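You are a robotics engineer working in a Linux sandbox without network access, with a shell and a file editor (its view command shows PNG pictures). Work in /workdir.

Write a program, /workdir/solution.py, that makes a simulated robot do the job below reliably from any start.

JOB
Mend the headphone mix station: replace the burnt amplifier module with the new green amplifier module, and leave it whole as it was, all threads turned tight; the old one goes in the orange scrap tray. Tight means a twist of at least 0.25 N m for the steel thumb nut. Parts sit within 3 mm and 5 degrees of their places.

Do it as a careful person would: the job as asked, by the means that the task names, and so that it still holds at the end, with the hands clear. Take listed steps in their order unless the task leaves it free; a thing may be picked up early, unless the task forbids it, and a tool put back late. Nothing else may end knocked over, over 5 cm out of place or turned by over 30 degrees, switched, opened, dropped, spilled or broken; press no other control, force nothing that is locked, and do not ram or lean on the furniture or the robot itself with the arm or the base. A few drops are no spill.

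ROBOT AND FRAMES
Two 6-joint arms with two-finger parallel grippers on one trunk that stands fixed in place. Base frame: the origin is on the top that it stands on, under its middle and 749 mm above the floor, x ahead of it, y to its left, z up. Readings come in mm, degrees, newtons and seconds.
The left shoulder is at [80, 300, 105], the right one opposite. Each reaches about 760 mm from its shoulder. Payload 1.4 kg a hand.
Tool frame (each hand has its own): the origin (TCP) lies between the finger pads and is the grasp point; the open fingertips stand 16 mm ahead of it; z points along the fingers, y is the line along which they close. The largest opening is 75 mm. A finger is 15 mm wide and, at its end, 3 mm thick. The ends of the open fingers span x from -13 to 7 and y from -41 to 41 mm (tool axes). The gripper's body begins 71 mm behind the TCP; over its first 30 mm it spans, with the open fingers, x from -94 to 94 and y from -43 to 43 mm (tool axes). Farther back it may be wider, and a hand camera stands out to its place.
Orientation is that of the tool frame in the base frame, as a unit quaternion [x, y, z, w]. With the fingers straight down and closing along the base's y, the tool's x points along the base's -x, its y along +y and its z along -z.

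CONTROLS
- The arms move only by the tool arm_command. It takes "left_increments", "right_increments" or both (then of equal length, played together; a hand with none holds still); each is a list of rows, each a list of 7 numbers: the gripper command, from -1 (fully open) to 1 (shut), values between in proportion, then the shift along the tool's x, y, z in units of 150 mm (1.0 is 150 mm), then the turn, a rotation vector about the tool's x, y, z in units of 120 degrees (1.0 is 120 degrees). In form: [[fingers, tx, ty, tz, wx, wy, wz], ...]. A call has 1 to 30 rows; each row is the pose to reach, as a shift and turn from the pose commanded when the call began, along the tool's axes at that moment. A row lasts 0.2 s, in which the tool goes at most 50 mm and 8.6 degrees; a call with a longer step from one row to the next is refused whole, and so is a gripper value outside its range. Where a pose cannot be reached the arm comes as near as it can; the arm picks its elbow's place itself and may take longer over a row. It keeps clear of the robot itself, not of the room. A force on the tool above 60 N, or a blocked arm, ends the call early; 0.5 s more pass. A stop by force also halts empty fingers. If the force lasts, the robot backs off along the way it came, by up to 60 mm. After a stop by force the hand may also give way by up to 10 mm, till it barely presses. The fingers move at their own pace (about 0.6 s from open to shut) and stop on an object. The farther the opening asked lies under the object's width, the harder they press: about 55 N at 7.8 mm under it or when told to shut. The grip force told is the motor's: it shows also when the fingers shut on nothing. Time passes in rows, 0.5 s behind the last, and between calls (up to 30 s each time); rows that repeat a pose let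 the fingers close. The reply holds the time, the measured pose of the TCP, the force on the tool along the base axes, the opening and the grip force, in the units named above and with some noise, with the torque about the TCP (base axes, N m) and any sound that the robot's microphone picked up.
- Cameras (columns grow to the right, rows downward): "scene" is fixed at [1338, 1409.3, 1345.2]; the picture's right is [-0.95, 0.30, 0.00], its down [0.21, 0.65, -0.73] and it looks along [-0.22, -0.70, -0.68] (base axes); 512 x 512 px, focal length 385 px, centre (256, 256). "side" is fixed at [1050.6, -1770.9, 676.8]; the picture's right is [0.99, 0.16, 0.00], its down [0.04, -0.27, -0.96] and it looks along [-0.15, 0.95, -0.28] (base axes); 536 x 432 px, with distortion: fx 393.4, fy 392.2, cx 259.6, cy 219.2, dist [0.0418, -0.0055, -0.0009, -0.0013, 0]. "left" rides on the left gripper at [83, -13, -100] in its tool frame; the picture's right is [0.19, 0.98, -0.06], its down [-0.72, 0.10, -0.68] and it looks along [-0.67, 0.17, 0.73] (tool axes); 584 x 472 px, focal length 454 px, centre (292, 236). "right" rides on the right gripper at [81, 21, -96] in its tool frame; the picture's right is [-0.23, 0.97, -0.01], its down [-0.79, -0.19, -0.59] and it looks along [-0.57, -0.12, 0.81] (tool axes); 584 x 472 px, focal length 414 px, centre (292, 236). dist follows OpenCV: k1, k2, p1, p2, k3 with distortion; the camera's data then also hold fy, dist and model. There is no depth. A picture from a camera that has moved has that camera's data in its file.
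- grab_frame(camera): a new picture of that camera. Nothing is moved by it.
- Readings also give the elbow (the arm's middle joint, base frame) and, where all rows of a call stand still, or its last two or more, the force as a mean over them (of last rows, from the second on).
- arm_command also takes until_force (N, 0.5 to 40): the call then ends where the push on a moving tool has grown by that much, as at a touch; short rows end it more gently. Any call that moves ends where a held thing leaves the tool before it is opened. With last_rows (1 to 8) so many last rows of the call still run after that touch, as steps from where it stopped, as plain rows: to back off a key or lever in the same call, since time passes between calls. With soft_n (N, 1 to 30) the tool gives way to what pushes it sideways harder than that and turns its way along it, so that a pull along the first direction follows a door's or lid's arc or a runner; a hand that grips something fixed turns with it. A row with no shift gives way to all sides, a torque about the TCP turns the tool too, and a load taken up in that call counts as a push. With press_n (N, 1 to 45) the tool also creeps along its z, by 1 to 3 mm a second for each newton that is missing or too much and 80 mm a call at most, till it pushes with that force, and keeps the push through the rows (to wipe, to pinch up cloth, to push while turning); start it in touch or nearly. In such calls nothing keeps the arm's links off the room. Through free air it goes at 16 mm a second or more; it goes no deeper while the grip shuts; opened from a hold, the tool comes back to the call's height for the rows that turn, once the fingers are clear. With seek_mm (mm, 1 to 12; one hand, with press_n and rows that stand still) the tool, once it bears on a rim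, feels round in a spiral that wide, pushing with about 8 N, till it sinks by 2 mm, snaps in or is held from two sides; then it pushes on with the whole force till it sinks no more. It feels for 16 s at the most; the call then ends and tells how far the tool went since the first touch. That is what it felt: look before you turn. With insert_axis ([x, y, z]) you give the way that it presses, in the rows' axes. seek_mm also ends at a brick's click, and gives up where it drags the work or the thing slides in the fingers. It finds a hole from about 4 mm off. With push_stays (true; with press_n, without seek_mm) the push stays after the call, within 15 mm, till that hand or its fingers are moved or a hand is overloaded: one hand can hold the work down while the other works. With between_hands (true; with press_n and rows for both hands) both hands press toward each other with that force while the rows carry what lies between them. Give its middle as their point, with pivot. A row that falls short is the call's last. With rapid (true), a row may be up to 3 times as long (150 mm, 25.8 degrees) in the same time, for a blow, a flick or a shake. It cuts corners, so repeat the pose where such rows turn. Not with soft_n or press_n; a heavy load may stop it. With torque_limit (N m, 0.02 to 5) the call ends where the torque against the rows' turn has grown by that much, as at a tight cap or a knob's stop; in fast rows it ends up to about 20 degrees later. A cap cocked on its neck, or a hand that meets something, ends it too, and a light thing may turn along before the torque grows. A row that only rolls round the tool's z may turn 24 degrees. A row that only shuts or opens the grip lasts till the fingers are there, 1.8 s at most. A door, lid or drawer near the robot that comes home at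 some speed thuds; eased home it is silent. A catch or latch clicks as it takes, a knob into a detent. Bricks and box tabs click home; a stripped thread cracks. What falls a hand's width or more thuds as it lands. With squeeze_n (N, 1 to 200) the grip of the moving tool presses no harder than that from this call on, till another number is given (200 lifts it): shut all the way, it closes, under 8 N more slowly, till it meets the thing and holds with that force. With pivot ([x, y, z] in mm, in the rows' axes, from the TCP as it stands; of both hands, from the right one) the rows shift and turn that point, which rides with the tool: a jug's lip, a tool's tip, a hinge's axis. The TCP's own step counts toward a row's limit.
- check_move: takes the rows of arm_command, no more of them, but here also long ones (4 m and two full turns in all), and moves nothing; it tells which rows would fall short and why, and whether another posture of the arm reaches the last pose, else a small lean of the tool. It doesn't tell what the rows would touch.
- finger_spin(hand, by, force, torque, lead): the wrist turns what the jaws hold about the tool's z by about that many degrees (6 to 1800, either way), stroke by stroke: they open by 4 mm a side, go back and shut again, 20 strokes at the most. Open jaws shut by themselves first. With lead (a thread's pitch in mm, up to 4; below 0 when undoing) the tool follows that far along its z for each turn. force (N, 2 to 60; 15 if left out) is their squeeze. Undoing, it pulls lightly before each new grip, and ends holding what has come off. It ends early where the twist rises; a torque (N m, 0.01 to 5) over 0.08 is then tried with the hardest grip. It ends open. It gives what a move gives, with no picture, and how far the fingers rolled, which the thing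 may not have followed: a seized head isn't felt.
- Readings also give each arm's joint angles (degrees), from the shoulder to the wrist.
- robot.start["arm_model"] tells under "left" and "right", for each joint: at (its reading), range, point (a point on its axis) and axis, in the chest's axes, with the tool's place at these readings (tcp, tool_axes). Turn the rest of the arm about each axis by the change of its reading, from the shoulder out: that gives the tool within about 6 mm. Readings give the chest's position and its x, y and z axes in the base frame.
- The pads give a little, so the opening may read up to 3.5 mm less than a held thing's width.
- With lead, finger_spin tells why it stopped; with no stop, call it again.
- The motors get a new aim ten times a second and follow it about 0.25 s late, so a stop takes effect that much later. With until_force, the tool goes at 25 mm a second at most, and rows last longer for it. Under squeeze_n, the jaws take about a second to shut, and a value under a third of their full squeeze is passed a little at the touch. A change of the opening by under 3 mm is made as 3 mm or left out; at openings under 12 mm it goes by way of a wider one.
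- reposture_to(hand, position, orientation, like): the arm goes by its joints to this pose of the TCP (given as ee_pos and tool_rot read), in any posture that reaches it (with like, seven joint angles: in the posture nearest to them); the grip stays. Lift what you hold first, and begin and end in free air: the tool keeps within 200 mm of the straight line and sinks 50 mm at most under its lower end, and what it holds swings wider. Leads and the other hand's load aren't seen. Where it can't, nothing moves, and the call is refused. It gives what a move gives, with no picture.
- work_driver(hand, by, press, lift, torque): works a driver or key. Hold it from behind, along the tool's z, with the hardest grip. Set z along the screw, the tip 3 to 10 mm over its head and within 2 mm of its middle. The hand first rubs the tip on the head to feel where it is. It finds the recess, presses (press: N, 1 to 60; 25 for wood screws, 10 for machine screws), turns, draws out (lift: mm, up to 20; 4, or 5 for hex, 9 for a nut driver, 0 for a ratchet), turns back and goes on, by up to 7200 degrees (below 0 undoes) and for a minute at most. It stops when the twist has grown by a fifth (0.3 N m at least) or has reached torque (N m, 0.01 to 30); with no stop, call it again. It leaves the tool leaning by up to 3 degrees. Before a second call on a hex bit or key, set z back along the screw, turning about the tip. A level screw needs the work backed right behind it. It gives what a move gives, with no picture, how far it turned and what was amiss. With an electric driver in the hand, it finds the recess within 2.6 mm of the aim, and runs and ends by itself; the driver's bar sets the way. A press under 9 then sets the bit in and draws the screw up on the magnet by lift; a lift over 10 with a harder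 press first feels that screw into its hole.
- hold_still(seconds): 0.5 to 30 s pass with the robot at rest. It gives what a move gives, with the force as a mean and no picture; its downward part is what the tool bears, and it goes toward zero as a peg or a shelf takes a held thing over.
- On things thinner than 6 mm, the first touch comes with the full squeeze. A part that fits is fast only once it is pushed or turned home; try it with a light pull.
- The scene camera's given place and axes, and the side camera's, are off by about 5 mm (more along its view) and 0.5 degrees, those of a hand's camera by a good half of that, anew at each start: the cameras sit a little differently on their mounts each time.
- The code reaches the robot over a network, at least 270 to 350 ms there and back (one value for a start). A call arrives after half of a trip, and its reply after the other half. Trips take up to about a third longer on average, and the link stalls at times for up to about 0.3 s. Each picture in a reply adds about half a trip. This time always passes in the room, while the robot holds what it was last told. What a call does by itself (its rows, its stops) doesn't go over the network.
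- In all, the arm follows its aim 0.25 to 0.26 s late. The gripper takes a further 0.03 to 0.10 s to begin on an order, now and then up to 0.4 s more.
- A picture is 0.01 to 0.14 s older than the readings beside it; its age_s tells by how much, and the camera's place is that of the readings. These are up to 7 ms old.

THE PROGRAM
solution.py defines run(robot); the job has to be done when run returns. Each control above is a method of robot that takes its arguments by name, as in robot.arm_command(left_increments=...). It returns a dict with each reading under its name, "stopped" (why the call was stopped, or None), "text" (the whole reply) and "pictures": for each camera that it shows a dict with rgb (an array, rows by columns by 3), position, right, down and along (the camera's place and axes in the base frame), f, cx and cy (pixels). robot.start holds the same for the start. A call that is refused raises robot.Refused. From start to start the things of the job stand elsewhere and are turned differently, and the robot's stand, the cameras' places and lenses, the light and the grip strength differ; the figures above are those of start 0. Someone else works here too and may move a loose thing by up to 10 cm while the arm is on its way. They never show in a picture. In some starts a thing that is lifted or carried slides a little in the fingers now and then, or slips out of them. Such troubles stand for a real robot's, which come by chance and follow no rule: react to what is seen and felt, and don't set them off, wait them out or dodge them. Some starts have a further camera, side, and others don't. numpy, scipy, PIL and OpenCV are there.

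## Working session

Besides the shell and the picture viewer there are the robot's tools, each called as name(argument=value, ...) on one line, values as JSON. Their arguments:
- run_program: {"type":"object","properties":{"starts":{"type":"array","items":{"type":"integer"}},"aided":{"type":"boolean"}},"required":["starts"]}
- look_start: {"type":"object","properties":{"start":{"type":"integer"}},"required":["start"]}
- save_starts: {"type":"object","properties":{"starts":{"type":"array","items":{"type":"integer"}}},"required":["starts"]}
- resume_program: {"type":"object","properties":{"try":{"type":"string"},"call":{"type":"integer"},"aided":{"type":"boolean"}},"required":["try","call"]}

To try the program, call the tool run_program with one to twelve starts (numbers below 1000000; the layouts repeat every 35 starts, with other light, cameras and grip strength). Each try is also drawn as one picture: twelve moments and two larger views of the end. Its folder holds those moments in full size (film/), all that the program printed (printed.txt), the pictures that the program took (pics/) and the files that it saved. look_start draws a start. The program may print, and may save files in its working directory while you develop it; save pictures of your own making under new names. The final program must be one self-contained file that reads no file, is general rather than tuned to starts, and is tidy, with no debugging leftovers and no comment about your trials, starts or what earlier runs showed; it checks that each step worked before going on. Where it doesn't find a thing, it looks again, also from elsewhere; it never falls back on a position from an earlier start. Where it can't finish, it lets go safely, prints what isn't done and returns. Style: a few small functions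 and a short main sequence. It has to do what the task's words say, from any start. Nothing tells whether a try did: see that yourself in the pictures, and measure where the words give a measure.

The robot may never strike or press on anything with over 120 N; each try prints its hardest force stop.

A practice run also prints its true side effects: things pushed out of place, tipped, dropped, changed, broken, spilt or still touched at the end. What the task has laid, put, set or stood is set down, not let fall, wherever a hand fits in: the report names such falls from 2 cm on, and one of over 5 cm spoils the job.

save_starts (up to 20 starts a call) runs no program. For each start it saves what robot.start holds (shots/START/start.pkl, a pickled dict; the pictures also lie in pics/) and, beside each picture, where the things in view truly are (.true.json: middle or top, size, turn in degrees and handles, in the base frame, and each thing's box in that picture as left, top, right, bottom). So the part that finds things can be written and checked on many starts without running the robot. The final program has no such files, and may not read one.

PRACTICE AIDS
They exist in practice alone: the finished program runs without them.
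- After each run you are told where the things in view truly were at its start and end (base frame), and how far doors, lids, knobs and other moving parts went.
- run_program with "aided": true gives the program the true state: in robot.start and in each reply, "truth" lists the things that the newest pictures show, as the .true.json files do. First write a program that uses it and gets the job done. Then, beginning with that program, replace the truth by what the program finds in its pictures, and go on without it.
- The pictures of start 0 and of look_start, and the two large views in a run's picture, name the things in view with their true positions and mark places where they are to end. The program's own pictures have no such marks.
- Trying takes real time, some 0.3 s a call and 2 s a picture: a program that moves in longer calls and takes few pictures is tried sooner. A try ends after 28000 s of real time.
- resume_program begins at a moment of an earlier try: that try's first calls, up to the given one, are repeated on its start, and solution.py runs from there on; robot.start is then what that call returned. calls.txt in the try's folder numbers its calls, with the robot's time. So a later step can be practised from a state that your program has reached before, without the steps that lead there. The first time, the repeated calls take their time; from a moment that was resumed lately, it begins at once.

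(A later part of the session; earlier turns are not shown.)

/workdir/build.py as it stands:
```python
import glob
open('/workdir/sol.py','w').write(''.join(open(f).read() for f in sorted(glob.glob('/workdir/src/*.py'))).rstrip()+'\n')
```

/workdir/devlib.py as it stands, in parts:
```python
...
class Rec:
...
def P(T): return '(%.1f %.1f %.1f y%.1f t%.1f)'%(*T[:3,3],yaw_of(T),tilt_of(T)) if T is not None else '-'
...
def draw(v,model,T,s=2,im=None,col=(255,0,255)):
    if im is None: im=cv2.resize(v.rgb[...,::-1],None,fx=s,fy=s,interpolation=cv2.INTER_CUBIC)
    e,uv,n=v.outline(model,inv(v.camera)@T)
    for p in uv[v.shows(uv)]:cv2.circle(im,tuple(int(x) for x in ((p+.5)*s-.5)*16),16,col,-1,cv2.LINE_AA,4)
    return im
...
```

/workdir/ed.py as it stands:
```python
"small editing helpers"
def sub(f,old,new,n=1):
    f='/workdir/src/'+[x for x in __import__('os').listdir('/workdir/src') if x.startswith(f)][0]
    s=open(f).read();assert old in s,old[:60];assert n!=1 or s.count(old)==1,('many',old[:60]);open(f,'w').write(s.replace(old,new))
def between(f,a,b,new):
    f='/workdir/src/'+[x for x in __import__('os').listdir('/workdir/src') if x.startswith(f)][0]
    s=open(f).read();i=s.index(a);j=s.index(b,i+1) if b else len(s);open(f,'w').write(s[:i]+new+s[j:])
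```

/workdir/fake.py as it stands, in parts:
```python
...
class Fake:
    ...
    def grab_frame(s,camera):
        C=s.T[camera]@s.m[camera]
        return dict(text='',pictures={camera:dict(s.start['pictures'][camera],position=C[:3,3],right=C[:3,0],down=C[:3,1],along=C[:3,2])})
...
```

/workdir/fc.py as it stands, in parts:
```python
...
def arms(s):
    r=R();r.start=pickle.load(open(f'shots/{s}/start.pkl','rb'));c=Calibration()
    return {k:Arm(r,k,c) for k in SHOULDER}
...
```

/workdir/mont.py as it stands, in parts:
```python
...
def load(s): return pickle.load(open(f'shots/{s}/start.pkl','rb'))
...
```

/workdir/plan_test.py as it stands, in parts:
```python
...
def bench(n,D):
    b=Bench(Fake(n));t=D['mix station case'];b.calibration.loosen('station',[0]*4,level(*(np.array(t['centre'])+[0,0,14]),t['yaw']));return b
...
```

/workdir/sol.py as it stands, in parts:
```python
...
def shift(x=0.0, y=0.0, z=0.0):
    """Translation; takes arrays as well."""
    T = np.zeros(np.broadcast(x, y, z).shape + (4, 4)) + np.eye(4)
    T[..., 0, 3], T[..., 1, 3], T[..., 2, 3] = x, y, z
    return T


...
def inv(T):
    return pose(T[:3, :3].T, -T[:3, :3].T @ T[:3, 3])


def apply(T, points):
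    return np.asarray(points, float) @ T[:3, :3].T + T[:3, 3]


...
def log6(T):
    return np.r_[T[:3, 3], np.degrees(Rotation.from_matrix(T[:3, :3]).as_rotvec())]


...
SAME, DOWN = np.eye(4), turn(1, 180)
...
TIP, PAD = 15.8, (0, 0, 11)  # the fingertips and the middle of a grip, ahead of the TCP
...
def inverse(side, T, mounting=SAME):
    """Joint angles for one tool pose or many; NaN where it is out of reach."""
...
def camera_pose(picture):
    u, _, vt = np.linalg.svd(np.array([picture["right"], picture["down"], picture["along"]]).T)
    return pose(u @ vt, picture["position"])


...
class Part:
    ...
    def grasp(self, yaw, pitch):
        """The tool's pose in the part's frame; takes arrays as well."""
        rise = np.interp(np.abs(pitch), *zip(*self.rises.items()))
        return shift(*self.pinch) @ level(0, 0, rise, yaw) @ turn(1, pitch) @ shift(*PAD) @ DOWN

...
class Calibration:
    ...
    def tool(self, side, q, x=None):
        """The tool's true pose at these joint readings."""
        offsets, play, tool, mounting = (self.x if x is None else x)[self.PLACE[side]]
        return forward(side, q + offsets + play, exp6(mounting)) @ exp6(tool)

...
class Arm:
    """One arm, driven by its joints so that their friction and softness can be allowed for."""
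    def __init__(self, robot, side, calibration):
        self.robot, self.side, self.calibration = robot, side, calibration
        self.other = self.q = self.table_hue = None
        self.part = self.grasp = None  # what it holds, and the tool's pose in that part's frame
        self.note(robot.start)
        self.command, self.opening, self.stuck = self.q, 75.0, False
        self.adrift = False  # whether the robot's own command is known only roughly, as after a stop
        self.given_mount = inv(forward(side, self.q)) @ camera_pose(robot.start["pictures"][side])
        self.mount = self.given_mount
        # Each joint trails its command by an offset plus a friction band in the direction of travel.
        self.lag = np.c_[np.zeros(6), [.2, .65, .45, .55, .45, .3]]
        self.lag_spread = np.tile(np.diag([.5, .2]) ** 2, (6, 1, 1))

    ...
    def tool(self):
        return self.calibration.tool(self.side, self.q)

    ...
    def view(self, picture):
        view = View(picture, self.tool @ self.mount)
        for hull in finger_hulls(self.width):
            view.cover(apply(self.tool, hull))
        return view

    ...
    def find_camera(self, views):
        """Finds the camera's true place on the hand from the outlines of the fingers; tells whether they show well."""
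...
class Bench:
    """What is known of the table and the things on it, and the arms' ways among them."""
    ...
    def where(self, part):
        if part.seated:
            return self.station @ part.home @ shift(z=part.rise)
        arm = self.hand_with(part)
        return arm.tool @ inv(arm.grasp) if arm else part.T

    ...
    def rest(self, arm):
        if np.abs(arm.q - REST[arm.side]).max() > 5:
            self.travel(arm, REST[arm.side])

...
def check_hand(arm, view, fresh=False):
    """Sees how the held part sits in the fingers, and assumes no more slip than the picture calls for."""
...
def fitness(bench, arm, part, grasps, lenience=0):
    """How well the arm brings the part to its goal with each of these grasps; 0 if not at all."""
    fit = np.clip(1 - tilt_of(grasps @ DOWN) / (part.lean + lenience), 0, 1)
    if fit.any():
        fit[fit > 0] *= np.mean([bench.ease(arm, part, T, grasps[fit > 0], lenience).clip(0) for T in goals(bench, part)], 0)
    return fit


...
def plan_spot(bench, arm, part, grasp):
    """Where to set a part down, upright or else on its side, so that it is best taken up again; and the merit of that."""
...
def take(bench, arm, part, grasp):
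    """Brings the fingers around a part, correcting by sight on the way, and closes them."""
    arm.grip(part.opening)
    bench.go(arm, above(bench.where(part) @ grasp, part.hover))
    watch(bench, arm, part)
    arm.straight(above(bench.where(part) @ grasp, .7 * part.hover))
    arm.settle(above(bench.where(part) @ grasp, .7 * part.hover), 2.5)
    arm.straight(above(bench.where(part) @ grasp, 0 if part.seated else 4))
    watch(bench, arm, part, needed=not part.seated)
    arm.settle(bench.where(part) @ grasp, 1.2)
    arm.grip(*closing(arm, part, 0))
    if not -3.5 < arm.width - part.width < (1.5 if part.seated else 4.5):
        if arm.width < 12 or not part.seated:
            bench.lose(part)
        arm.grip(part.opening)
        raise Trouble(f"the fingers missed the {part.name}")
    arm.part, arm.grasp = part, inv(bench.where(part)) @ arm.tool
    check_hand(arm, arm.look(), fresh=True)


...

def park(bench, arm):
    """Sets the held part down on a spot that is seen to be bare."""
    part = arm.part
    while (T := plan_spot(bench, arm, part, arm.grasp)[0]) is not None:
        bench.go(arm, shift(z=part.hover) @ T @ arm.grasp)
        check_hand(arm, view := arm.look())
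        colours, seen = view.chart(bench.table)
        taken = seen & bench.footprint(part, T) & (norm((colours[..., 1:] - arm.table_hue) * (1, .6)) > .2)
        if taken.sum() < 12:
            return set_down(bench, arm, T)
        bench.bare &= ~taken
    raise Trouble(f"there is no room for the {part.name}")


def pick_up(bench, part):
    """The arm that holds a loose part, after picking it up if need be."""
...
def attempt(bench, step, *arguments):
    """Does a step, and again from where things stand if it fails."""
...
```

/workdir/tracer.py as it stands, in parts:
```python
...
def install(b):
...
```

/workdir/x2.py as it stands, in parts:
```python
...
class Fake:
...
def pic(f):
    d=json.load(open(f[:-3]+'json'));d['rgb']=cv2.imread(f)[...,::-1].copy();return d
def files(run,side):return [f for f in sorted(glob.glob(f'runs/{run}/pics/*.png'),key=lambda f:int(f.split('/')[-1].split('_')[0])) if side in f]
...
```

View /workdir/v/f381b.png

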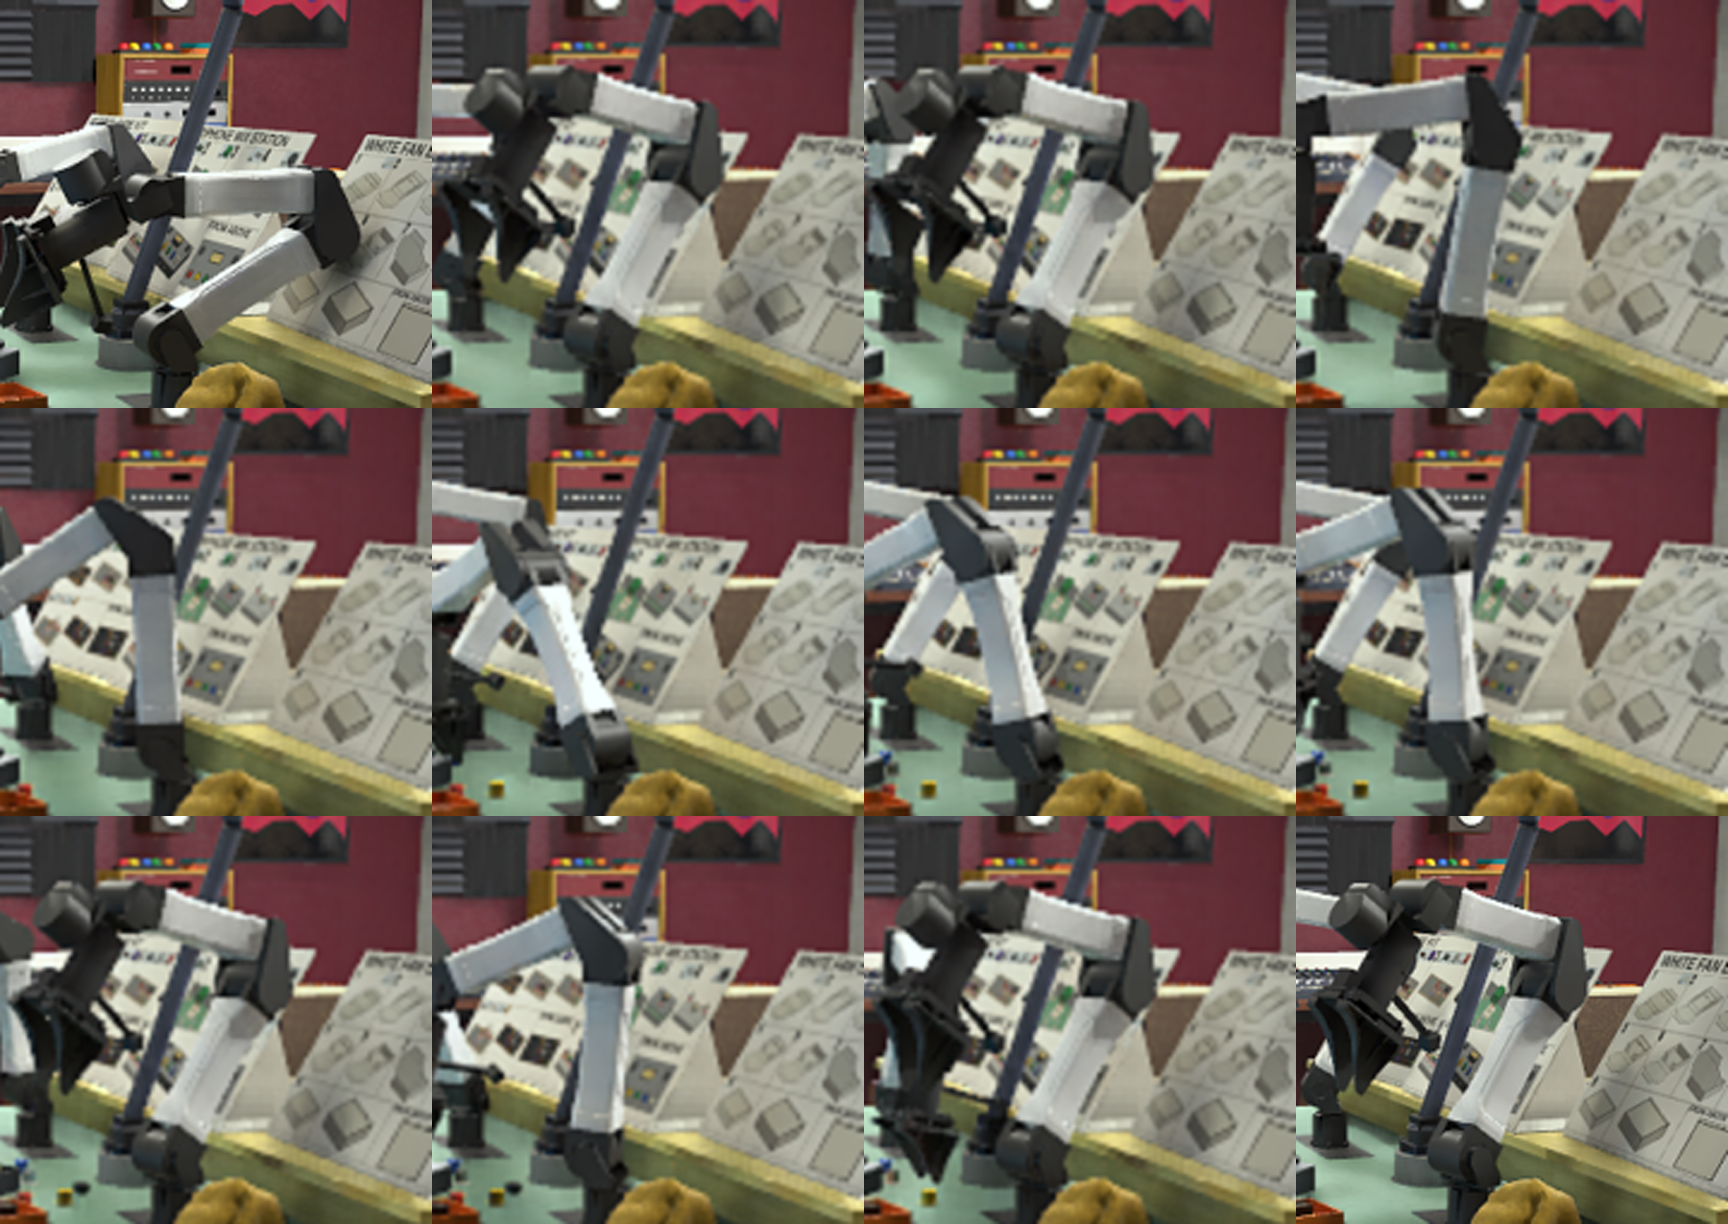

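```bash
cd /workdir && python - <<'E'
import cv2,glob,numpy as np,json
fs=sorted(glob.glob('/workdir/runs/068_start381/film/*.png'))
im=[cv2.resize(cv2.imread(fs[k])[120:240,290:430],None,fx=3,fy=3,interpolation=cv2.INTER_CUBIC) for k in range(12)]
cv2.imwrite('/workdir/v/f381c.png',np.vstack([np.hstack(im[k:k+4]) for k in (0,4,8)]))
a=cv2.imread('runs/068_start381/pics/000_scene.png');b=cv2.imread('runs/068_start381/pics/000_side.png')
f=cv2.imread('runs/068_start381/film.png');print(f.shape)
cv2.imwrite('/workdir/v/f381d.png',np.hstack([cv2.resize(i,None,fx=800/i.shape[0],fy=800/i.shape[0],interpolation=cv2.INTER_CUBIC) for i in (a,b)]))
E
```

```text
(1000, 1280, 3)
```

View /workdir/v/f381d.png

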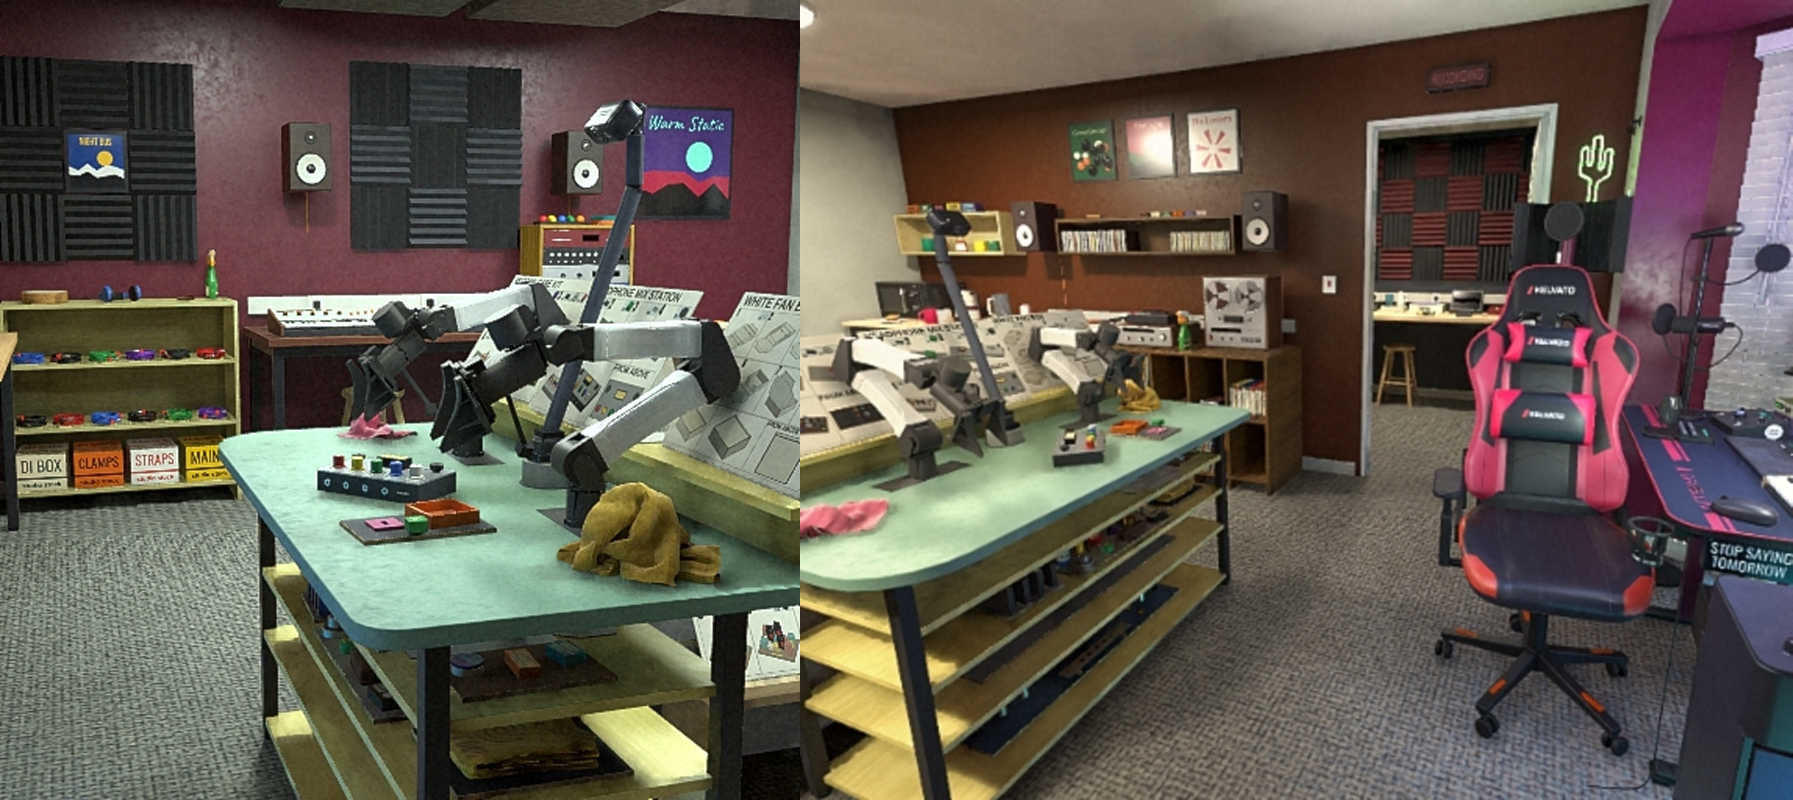

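View /workdir/runs/068_start381/film.png

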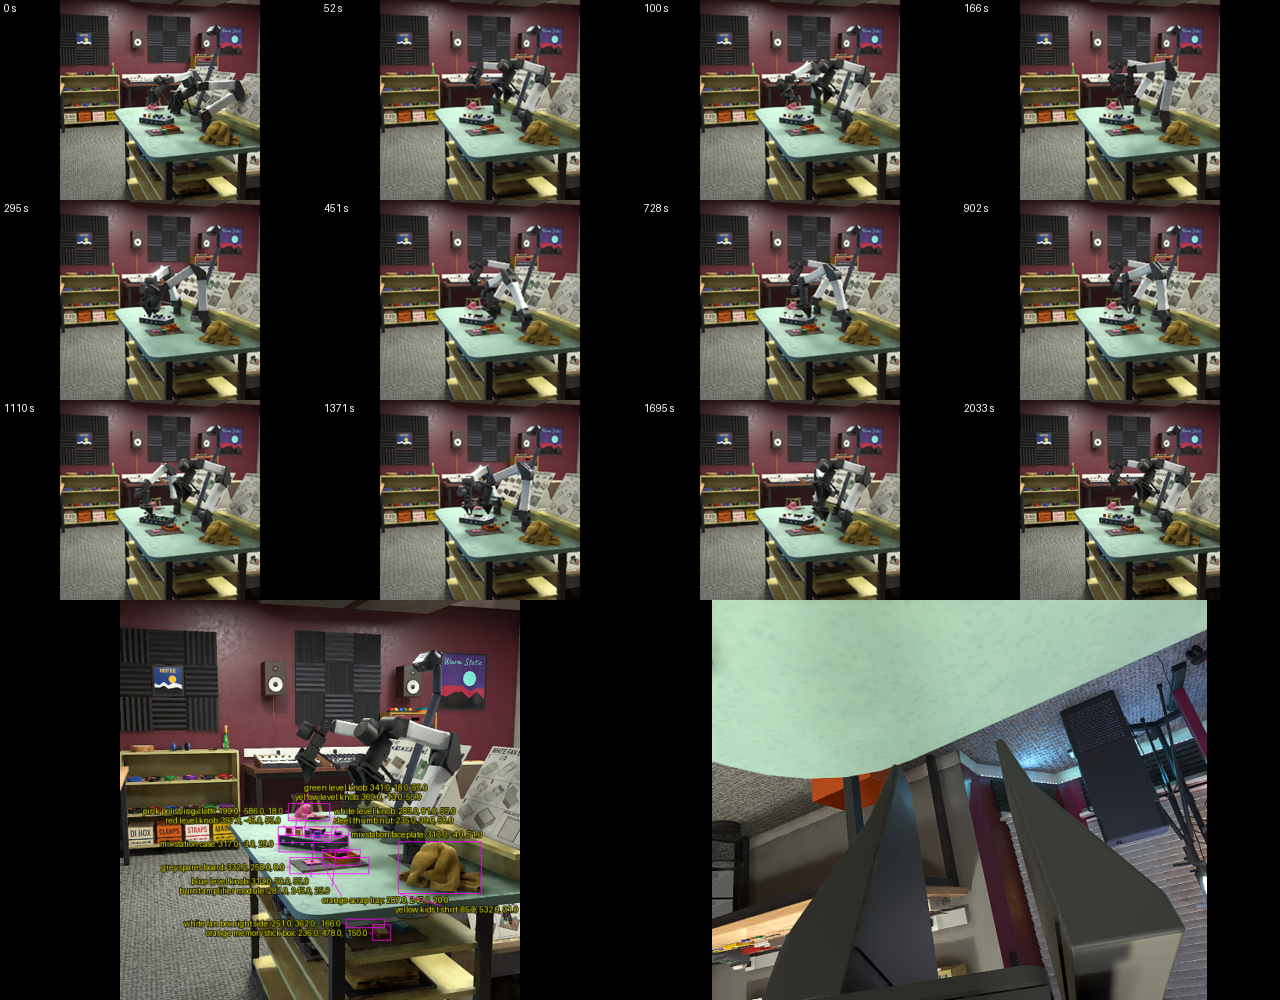

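```bash
cd /workdir && cat > x.py <<'E'
from x2 import *
b=Bench(Fake(372));a=b.arms[1]
fs=files('068_start372','right')
def at(f):
    d=pic(f);a.q=inverse(a.side,camera_pose(d)@inv(a.given_mount));return a.view(d)
print(a.find_camera([at(f) for f in fs[:6]]),(a.mount-a.given_mount)[:3,3])
nut=b.nuts[1];F=lambda n:f'runs/068_start372/pics/{n}_right.png'
for n in (901,909,913,920,923,928,933):
    at(F(n));print(n,P(a.tool@DOWN),'ytilt',np.degrees(a.tool[2,1]).round(1),'xtilt',np.degrees(a.tool[2,0]).round(1),a.q.round())
a.part=nut;a.width=23;a.opening=0
ims=[]
for pitch in (0,12,-12):
    a.grasp=nut.grasp(0,pitch)
    for n,fr in ((920,True),(923,False),(928,False),(933,False)):
        v=at(F(n));m=check_hand(a,v,fr)
        print(pitch,n,'share %.2f worth %.2f'%(m.share,m.worth),log6(a.grasp@DOWN),'pad',apply(a.grasp,PAD))
        if pitch==0:
            v.rgb=np.uint8(255*(v.rgb/255.)**.6);ims.append(draw(v,nut.edges,a.tool@inv(a.grasp),1))
for n in (909,913):ims.append(np.uint8(255*(cv2.imread(F(n))/255.)**.6))
cv2.imwrite('v/n372.png',np.vstack([np.hstack([ims[4],ims[5],ims[0]]),np.hstack(ims[1:4])]))
E
timeout 100 python x.py
```

```text
True [ 0.37  1.97 -1.71]
901 (253.0 -194.7 80.3 y-37.0 t1.9) ytilt 1.5 xtilt -1.2 [ 19.  -8. 122.  64.   0.  56.]
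909 (371.5 65.6 43.0 y-44.2 t2.8) ytilt 2.7 xtilt 1.0 [44. 48. 56. 74. -1. 88.]
913 (370.3 65.5 18.3 y-50.5 t1.9) ytilt 1.4 xtilt 1.4 [44. 48. 61. 69. -1. 94.]
920 (371.9 65.2 13.7 y-51.1 t2.0) ytilt 0.9 xtilt 1.8 [44. 49. 61. 69. -2. 95.]
923 (372.1 66.0 36.3 y-51.0 t1.9) ytilt 0.9 xtilt 1.7 [44. 49. 56. 74. -2. 95.]
928 (277.5 -273.3 117.5 y-71.8 t55.6) ytilt 23.1 xtilt 41.3 [-33.   9. 123.  76. -50.  26.]
933 (367.8 -140.9 188.1 y-52.9 t18.6) ytilt 17.7 xtilt 4.7 [ 15.   6.  88.  72. -11.  70.]
0 920 share 0.75 worth 1.30 [ 3.97 -1.31 11.2  -1.21 -4.6  -0.02] pad [ 4.85 -1.55  0.24]
0 923 share 0.78 worth 1.47 [ 3.97 -1.31 11.2  -1.21 -4.6  -0.02] pad [ 4.85 -1.55  0.24]
0 928 share 0.81 worth 1.65 [ 3.97 -1.31 11.2  -1.21 -4.6  -0.02] pad [ 4.85 -1.55  0.24]
0 933 share 0.69 worth 0.97 [ 3.97 -1.31 11.2  -1.21 -4.6  -0.02] pad [ 4.85 -1.55  0.24]
12 920 share 0.88 worth 2.04 [-0.65  0.03 16.44 -0.38 -0.39 -0.62] pad [-0.57 -0.04  5.44]
12 923 share 0.91 worth 2.24 [-0.65  0.03 16.44 -0.38 -0.39 -0.62] pad [-0.57 -0.04  5.44]
12 928 share 1.00 worth 2.87 [-0.65  0.04 16.44 -0.38 -0.39 -0.62] pad [-0.57 -0.04  5.44]
12 933 share 0.94 worth 2.45 [-0.67  0.23 16.58 -0.56 -0.19 -0.59] pad [-0.64  0.13  5.58]
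-12 920 share 0.60 worth 0.52 [ -2.29   0.    21.46   0.   -12.     0.  ] pad [ 0.   0.  10.7]
-12 923 share 0.76 worth 1.36 [ 3.73 -1.07 11.47 -1.38 -4.35  0.95] pad [ 4.56 -1.33  0.5 ]
-12 928 share 0.78 worth 1.53 [ 3.73 -1.07 11.47 -1.38 -4.35  0.95] pad [ 4.56 -1.33  0.5 ]
-12 933 share 0.68 worth 0.88 [ 3.73 -1.07 11.47 -1.38 -4.35  0.95] pad [ 4.56 -1.33  0.5 ]
```

View /workdir/v/n372.png

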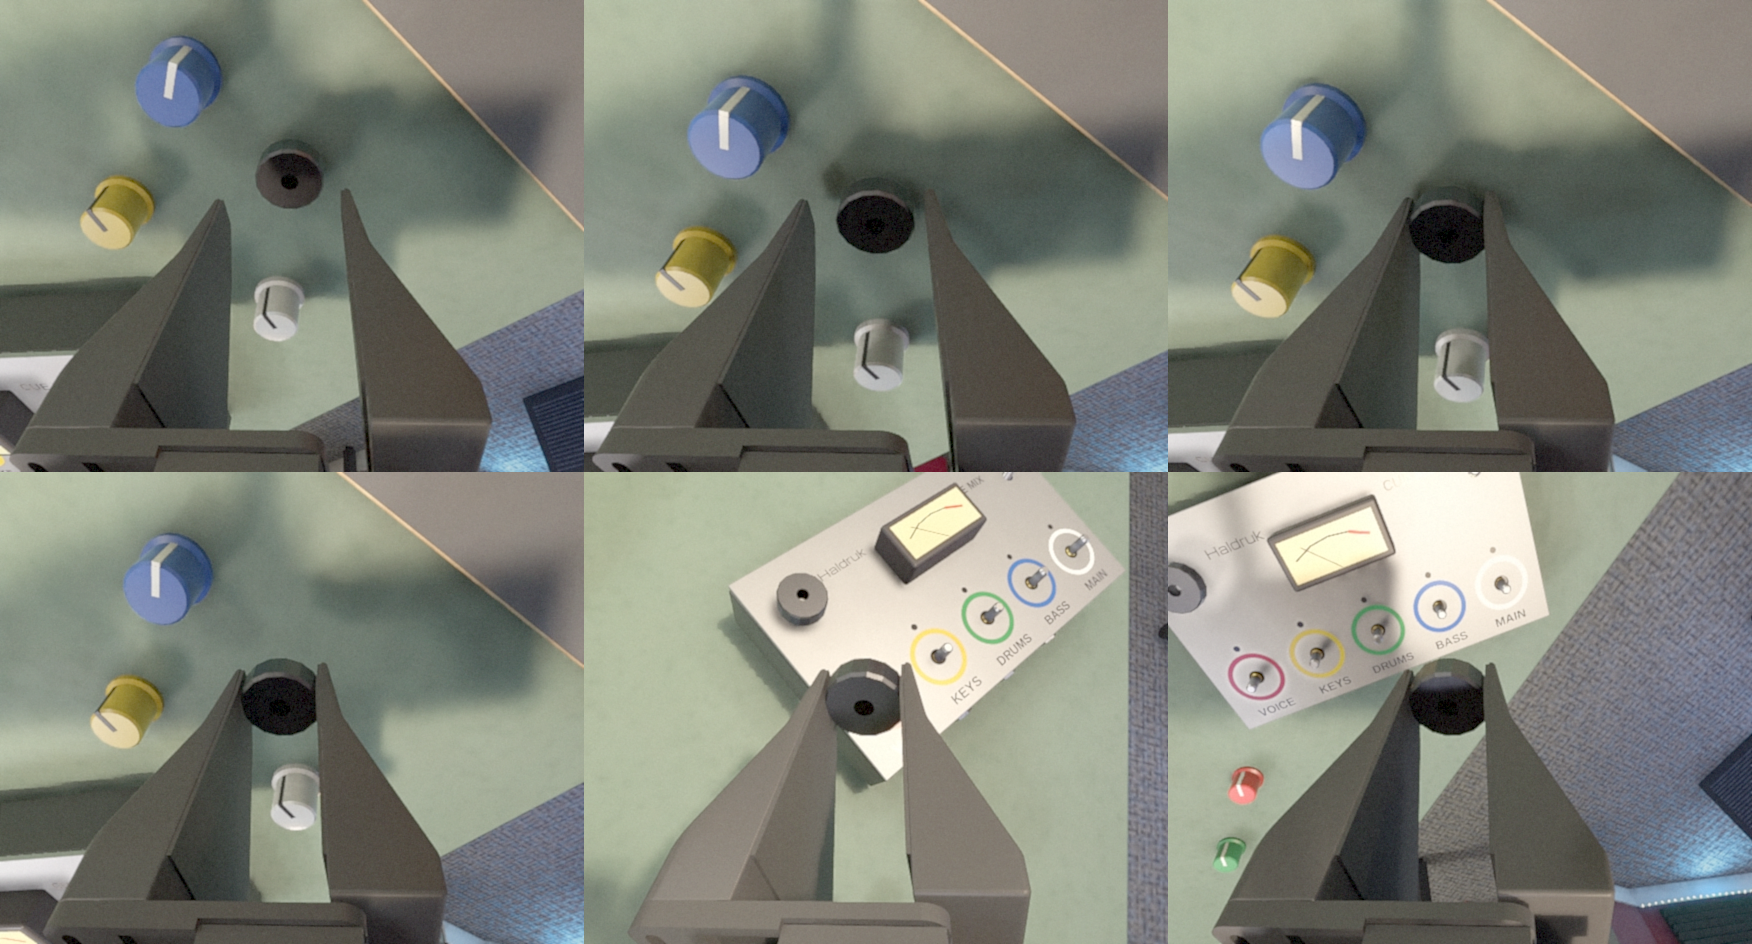

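```bash
cd /workdir && python - <<'E'
from ed import *
sub('e_',"""        self.part = self.grasp = None  # what it holds, and the tool's pose in that part's frame
""","""        self.part = None  # what it holds
        self.grasp = self.meant_grasp = None  # the tool's pose in that part's frame, as seen and as planned
""")
sub('i_',"""    arm.part, arm.grasp = part, inv(bench.where(part)) @ arm.tool
""","""    arm.part, arm.grasp, arm.meant_grasp = part, inv(bench.where(part)) @ arm.tool, grasp
""")
sub('i_','''def park(bench, arm):
    """Sets the held part down on a spot that is seen to be bare."""
    part = arm.part
    while (T := plan_spot(bench, arm, part, arm.grasp)[0]) is not None:
''','''def parking_spot(bench, arm):
    """Where to set the held part down; a seen grasp that allows this nowhere gives way to the planned one."""
    for grasp in (arm.grasp, arm.meant_grasp):
        if (T := plan_spot(bench, arm, arm.part, grasp)[0]) is not None:
            arm.grasp = grasp
            return T


def park(bench, arm):
    """Sets the held part down on a spot that is seen to be bare."""
    part = arm.part
    while (T := parking_spot(bench, arm)) is not None:
''')
E
python build.py; cat > x.py <<'E'
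from x2 import *
pts=np.array([(-110-.7*h,y,95+h) for y in range(-640,-200,40) for h in (0,40,80,140,200)])
out=[]
for f in sorted(files('068_start381','right')+files('068_start381','left'),key=lambda f:int(f.split('/')[-1].split('_')[0])):
    d=json.load(open(f[:-3]+'json'));p=apply(inv(camera_pose(d)),pts);uv=p[:,:2]/p[:,2:]*d['f']+(d['cx'],d['cy'])
    s=((p[:,2]>0)&(uv>0).all(1)&(uv<(2*d['cx'],2*d['cy'])).all(1)).mean()
    if s>.08:out.append((f,s))
print([(f.split('/')[-1][:-4],round(s,2)) for f,s in out])
sel=[max((out[i] for i in c),key=lambda o:o[1]) for c in np.array_split(np.arange(len(out)),min(16,len(out)))]
ims=[cv2.putText(cv2.resize(cv2.imread(f),(400,320),interpolation=cv2.INTER_AREA),f.split('/')[-1][:-4],(5,20),0,.7,(0,255,255),2) for f,s in sel]
ims+=[ims[0]*0]*(-len(ims)%4)
cv2.imwrite('v/l381.png',np.vstack([np.hstack(ims[k:k+4]) for k in range(0,len(ims),4)]))
E
timeout 60 python x.py
```

```text
[('041_right', np.float64(0.24))]
```

View /workdir/v/l381.png

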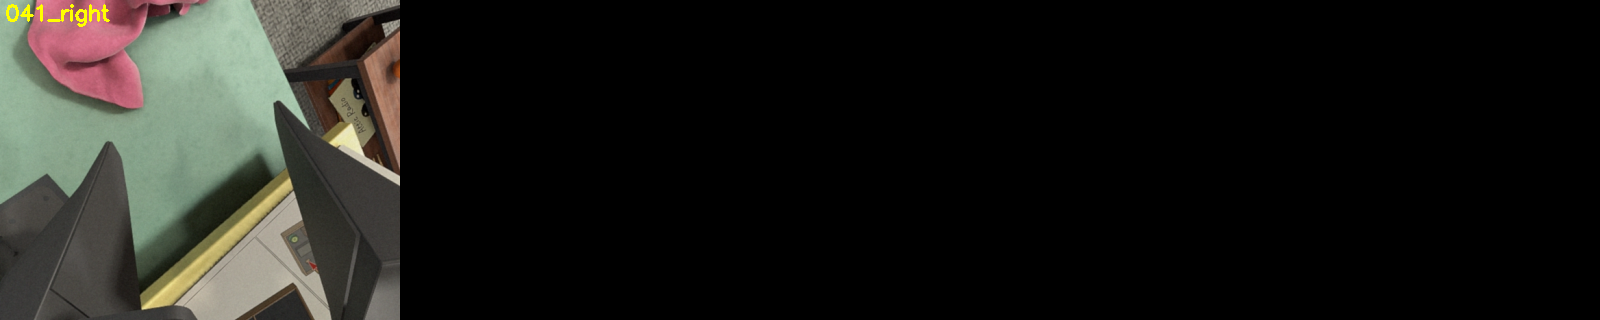

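```bash
cd /workdir && cat > exp_park.py <<'E'
from devlib import *
import tracer
class Over(BaseException):pass
def test(robot):
    t0=time.time();b=Bench(Rec(robot));tracer.install(b)
    folded=b.arms[0].q[1]<-40
    call=Arm.call
    def timed(a,*r,**k):
        if os.path.exists('/workdir/STOP'):raise Over
        return call(a,*r,**k)
    Arm.call=timed
    def side():
        if folded and 'side' in robot.start['pictures']:robot.grab_frame(camera='side')
    try:
        sol.attempt(b,sol.prepare);side();print('surveyed')
        part=b.new if folded else b.nuts[1]
        if not folded:sol.attempt(b,sol.take_off,part,sol.unscrew);print('nut off')
        arm=sol.pick_up(b,part)
        arm.grasp=shift(4,-1.3,-(16 if folded else 9.3))@arm.grasp
        print('bad estimate: fitness',sol.fitness(b,arm,part,arm.grasp[None],3),'spot',sol.plan_spot(b,arm,part,arm.grasp)[0])
        arm=sol.attempt(b,sol.fetch,part);print('fetched again',arm.side,apply(arm.grasp,PAD),arm.holds)
        if folded:sol.park(b,arm)
        else:sol.attempt(b,sol.screw_on,part);print('screwed on')
        for a in b.arms:b.rest(a)
        side();print('partial test ended')
    except Over:print('partial test cut by time')
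E
cat > solution.py <<'E'
import sys;sys.path.insert(0,'/workdir')
from exp_park import test
def run(robot):test(robot)
E
rm -f STOP; (setsid nohup sh -c 'sleep 960; touch /workdir/STOP' >/dev/null 2>&1 &)
```

```text
(no output)
```

View /workdir/v/f381c.png

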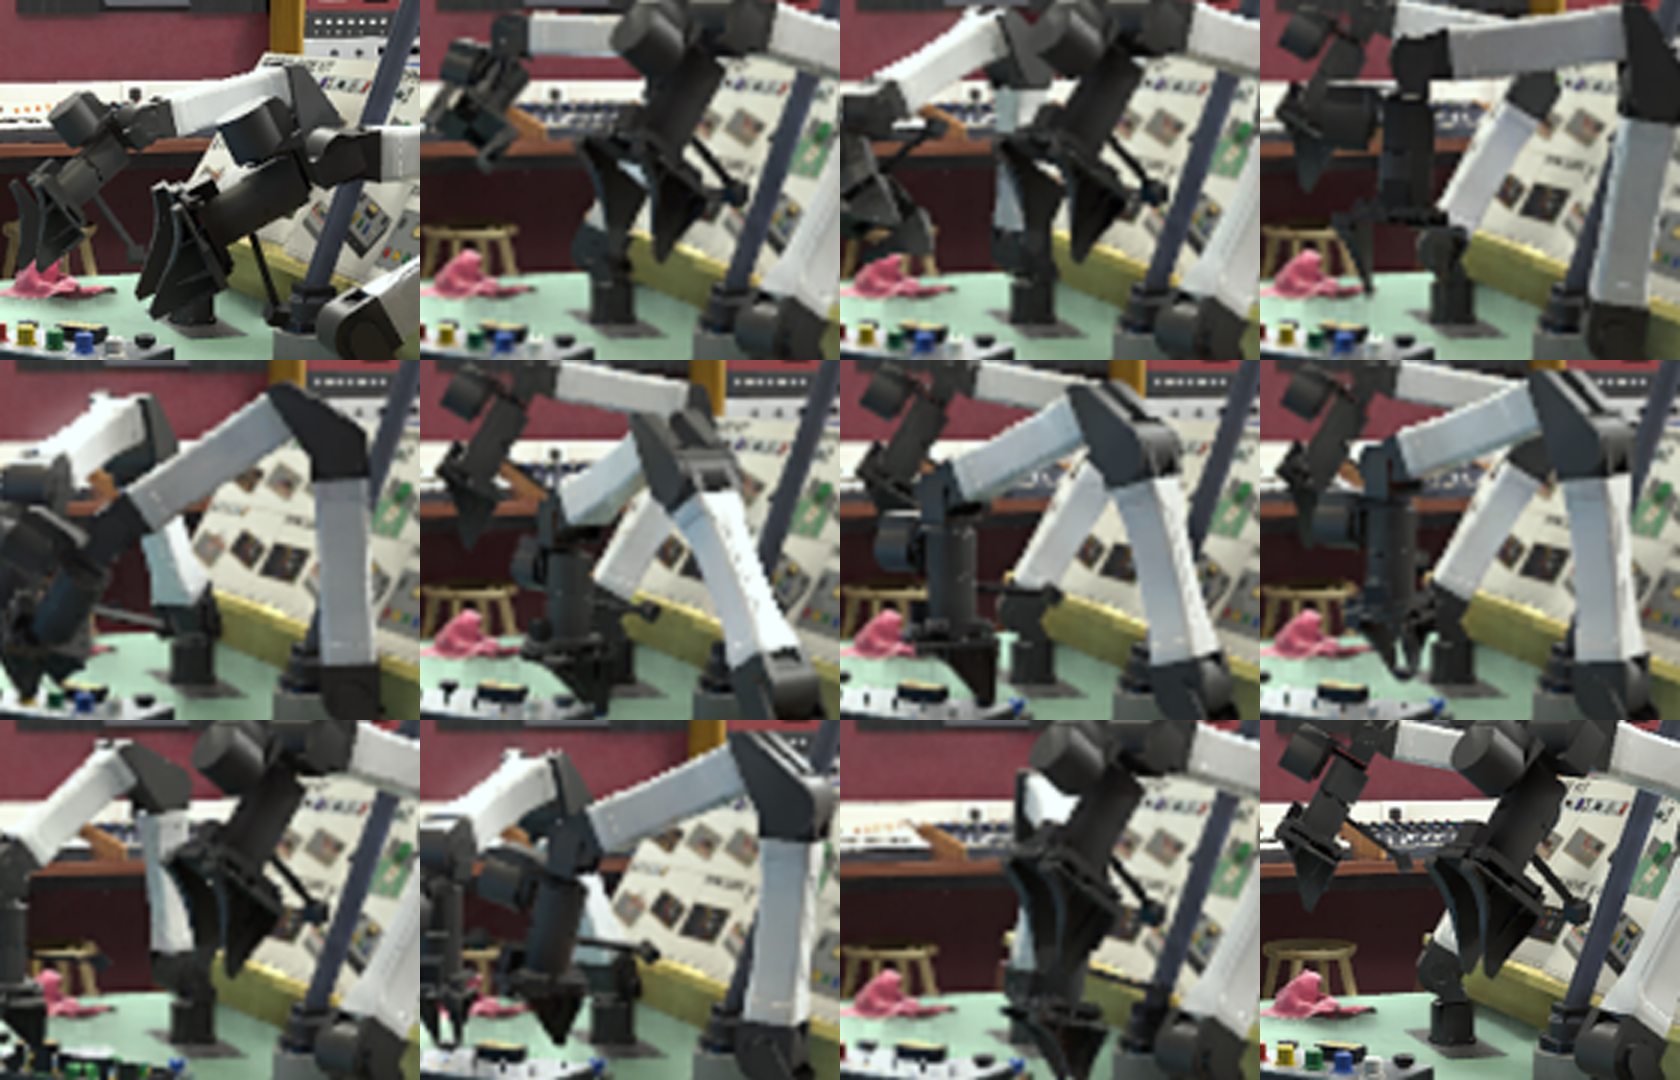

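run_program(starts=[372,381], aided=true)

```text
start 372: the program ran to its end; ended at 706 s after 332 calls; force stops 0; side effects: none; picture: runs/070_start372/film.png
truly, at the start (base frame, mm): mix station case middle [345.0, -164.0, 20.0], turned 49.0 degrees; mix station faceplate middle [345.0, -164.0, 43.0], turned 49.0 degrees; green amplifier module middle [479.0, 233.0, 12.0], turned -128.0 degrees; steel thumb nut middle [262.0, -206.0, 42.0], turned 49.0 degrees; red level knob middle [313.0, -248.0, 47.0], turned 49.0 degrees; yellow level knob middle [341.0, -217.0, 47.0], turned 49.0 degrees; green level knob middle [369.0, -185.0, 47.0], turned 49.0 degrees; blue level knob middle [396.0, -154.0, 47.0], turned 49.0 degrees; white level knob middle [424.0, -122.0, 47.0], turned 49.0 degrees; orange scrap tray top [360.0, 211.0, 4.0], turned -35.0 degrees; orange scrap tray middle [360.0, 211.0, 11.0], turned -35.0 degrees; grey spares board middle [386.0, 182.0, -1.0], turned 87.0 degrees; white fan box inner wall middle [394.0, 216.0, -174.0], turned to 0.0 degrees (shut 90.0, open 0.0); yellow kids t-shirt middle [117.0, 526.0, 23.0], its own corners (two of the hem, then the upper outer ends) [[196.0, 524.0, -7.0], [124.0, 522.0, -7.0], [76.0, 628.0, -8.0], [165.0, 445.0, -8.0]], the middle of its top edge [36.0, 556.0, -4.0], 20% lying open; blue album cassette middle [290.0, -270.0, -272.0], turned 168.0 degrees; blue album cassette middle [281.0, -313.0, -272.0], turned 169.0 degrees
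truly, at the end (base frame, mm): mix station case middle [344.0, -162.0, 20.0], turned 48.0 degrees; mix station faceplate middle [344.0, -162.0, 43.0], turned 48.0 degrees; green amplifier module middle [479.0, 233.0, 12.0], turned -128.0 degrees; steel thumb nut middle [261.0, -204.0, 42.0], turned 48.0 degrees; red level knob middle [312.0, -246.0, 47.0], turned 48.0 degrees; yellow level knob middle [340.0, -215.0, 47.0], turned 48.0 degrees; green level knob middle [368.0, -184.0, 47.0], turned 48.0 degrees; blue level knob middle [396.0, -152.0, 47.0], turned 48.0 degrees; white level knob middle [424.0, -121.0, 47.0], turned 48.0 degrees; orange scrap tray top [360.0, 211.0, 4.0], turned -35.0 degrees; orange scrap tray middle [360.0, 211.0, 11.0], turned -35.0 degrees; yellow kids t-shirt middle [117.0, 526.0, 23.0], its own corners (two of the hem, then the upper outer ends) [[196.0, 524.0, -7.0], [124.0, 522.0, -7.0], [76.0, 628.0, -8.0], [165.0, 445.0, -8.0]], the middle of its top edge [36.0, 556.0, -4.0], 20% lying open; grey spares board middle [386.0, 182.0, -1.0], turned 87.0 degrees; pink polishing cloth middle [92.0, -597.0, 10.0], its own corners [[92.0, -710.0, -7.0], [84.0, -615.0, -8.0], [8.0, -532.0, -8.0], [191.0, -591.0, -8.0]], 32% lying open; white fan box inner wall middle [394.0, 216.0, -174.0], turned to 0.0 degrees (shut 90.0, open 0.0)
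truly, parts that move: white fan box inner wall turns from 90 (shut) to 0 (open) degrees: 0 at the start, 0 to 0 on the way, 0 at the end
surveyed
nut off
bad estimate: fitness [0.] spot None
fetched again right [-0.75 -0.67  9.66] True
screwed on
partial test ended

start 381: the program crashed; ended at 218 s after 106 calls; force stops 0; side effects: care leaflet was pushed out of place; picture: runs/070_start381/film.png
truly, at the start (base frame, mm): mix station case middle [316.0, -1.0, 29.0], turned 132.0 degrees; mix station faceplate middle [316.0, -1.0, 51.0], turned 132.0 degrees; green amplifier module middle [349.0, 314.0, 21.0], turned 178.0 degrees; steel thumb nut middle [234.0, 40.0, 50.0], turned 132.0 degrees; red level knob middle [396.0, -43.0, 55.0], turned 132.0 degrees; yellow level knob middle [368.0, -11.0, 55.0], turned 132.0 degrees; green level knob middle [340.0, 20.0, 55.0], turned 132.0 degrees; blue level knob middle [312.0, 51.0, 55.0], turned 132.0 degrees; white level knob middle [285.0, 83.0, 55.0], turned 132.0 degrees; orange scrap tray middle [287.0, 245.0, 20.0], turned 102.0 degrees; grey spares board middle [332.0, 258.0, 8.0], turned 96.0 degrees; white fan box middle [255.0, 253.0, -166.0], turned 92.0 degrees; white fan box front wall middle [347.0, 256.0, -166.0], turned to -0.0 degrees (shut 90.0, open 0.0); white fan box right side middle [251.0, 362.0, -166.0], turned to -0.0 degrees (shut 90.0, open 0.0); white fan box inner wall middle [398.0, 258.0, -166.0], turned to 0.0 degrees (shut 90.0, open 0.0); white fan box right front ear middle [345.0, 365.0, -166.0], turned to -0.0 degrees (shut 90.0, open 0.0)
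truly, at the end (base frame, mm): mix station case middle [316.0, -1.0, 29.0], turned 132.0 degrees; mix station faceplate middle [316.0, -1.0, 51.0], turned 132.0 degrees; green amplifier module middle [345.0, 315.0, 21.0], turned 178.0 degrees; red level knob middle [396.0, -43.0, 55.0], turned 132.0 degrees; yellow level knob middle [368.0, -11.0, 55.0], turned 132.0 degrees; green level knob middle [340.0, 20.0, 55.0], turned 132.0 degrees; blue level knob middle [312.0, 51.0, 55.0], turned 132.0 degrees; orange scrap tray top [287.0, 245.0, 13.0], turned 102.0 degrees; grey spares board middle [332.0, 258.0, 8.0], turned 96.0 degrees; orange scrap tray middle [287.0, 245.0, 20.0], turned 102.0 degrees; white fan box right front ear middle [345.0, 365.0, -166.0], turned to -0.0 degrees (shut 90.0, open 0.0); white fan box front wall middle [347.0, 256.0, -166.0], turned to -0.0 degrees (shut 90.0, open 0.0); white fan box inner wall middle [398.0, 258.0, -166.0], turned to 0.0 degrees (shut 90.0, open 0.0); white fan box right side middle [251.0, 362.0, -166.0], turned to -0.0 degrees (shut 90.0, open 0.0); white fan box middle [255.0, 253.0, -166.0], turned 92.0 degrees; purple badge tin middle [315.0, 464.0, -149.0], turned 106.0 degrees
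truly, parts that move: white fan box front wall turns from 90 (shut) to 0 (open) degrees: -0 at the start, -0 to -0 on the way, -0 at the end; white fan box right side turns from 90 (shut) to 0 (open) degrees: -0 at the start, -0 to -0 on the way, -0 at the end; white fan box inner wall turns from 90 (shut) to 0 (open) degrees: 0 at the start, 0 to 0 on the way, 0 at the end; white fan box right front ear turns from 90 (shut) to 0 (open) degrees: -0 at the start, -0 to -0 on the way, -0 at the end; white fan box left front ear turns from 90 (shut) to 0 (open) degrees: -0 at the start, -0 to -0 on the way, -0 at the end; white fan box right lid wing turns from 90 (shut) to 0 (open) degrees: 0 at the start, 0 to 0 on the way, 0 at the end; white fan box right back ear turns from 90 (shut) to 0 (open) degrees: 0 at the start, 0 to 0 on the way, 0 at the end
surveyed
Traceback (most recent call last):
  File "solution.py", line 3, in run
    def run(robot):test(robot)
                   ~~~~^^^^^^^
  File "/workdir/exp_park.py", line 18, in test
    arm=sol.pick_up(b,part)
  File "/workdir/tracer.py", line 20, in g
    try:out=f(*a,**k)
            ~^^^^^^^^
  File "/workdir/sol.py", line 1736, in pick_up
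    arm.rise(part.hover, free=False)
    ~~~~~~~~^^^^^^^^^^^^^^^^^^^^^^^^
  File "/workdir/sol.py", line 923, in rise
    return self.straight(shift(z=share * height) @ self.tool, free=free)
           ~~~~~~~~~~~~~^^^^^^^^^^^^^^^^^^^^^^^^^^^^^^^^^^^^^^^^^^^^^^^^
  File "/workdir/sol.py", line 871, in straight
    self.follow(waypoints, pace, free)
    ~~~~~~~~~~~^^^^^^^^^^^^^^^^^^^^^^^
  File "/workdir/sol.py", line 840, in follow
    raise Trouble(f"the {self.side} arm was stopped: {reply['stopped']}")
sol.Trouble: the left arm was stopped: stopped in row 5 (left hand): the held thing left the tool; the commanded pose is now the measured one
```

```bash
cd /workdir && cp old/solution_run068.py solution.py && ls -d runs/069* && ls runs/069_start381/pics | grep side
```

```text
ls: cannot access 'runs/069*': No such file or directory
```

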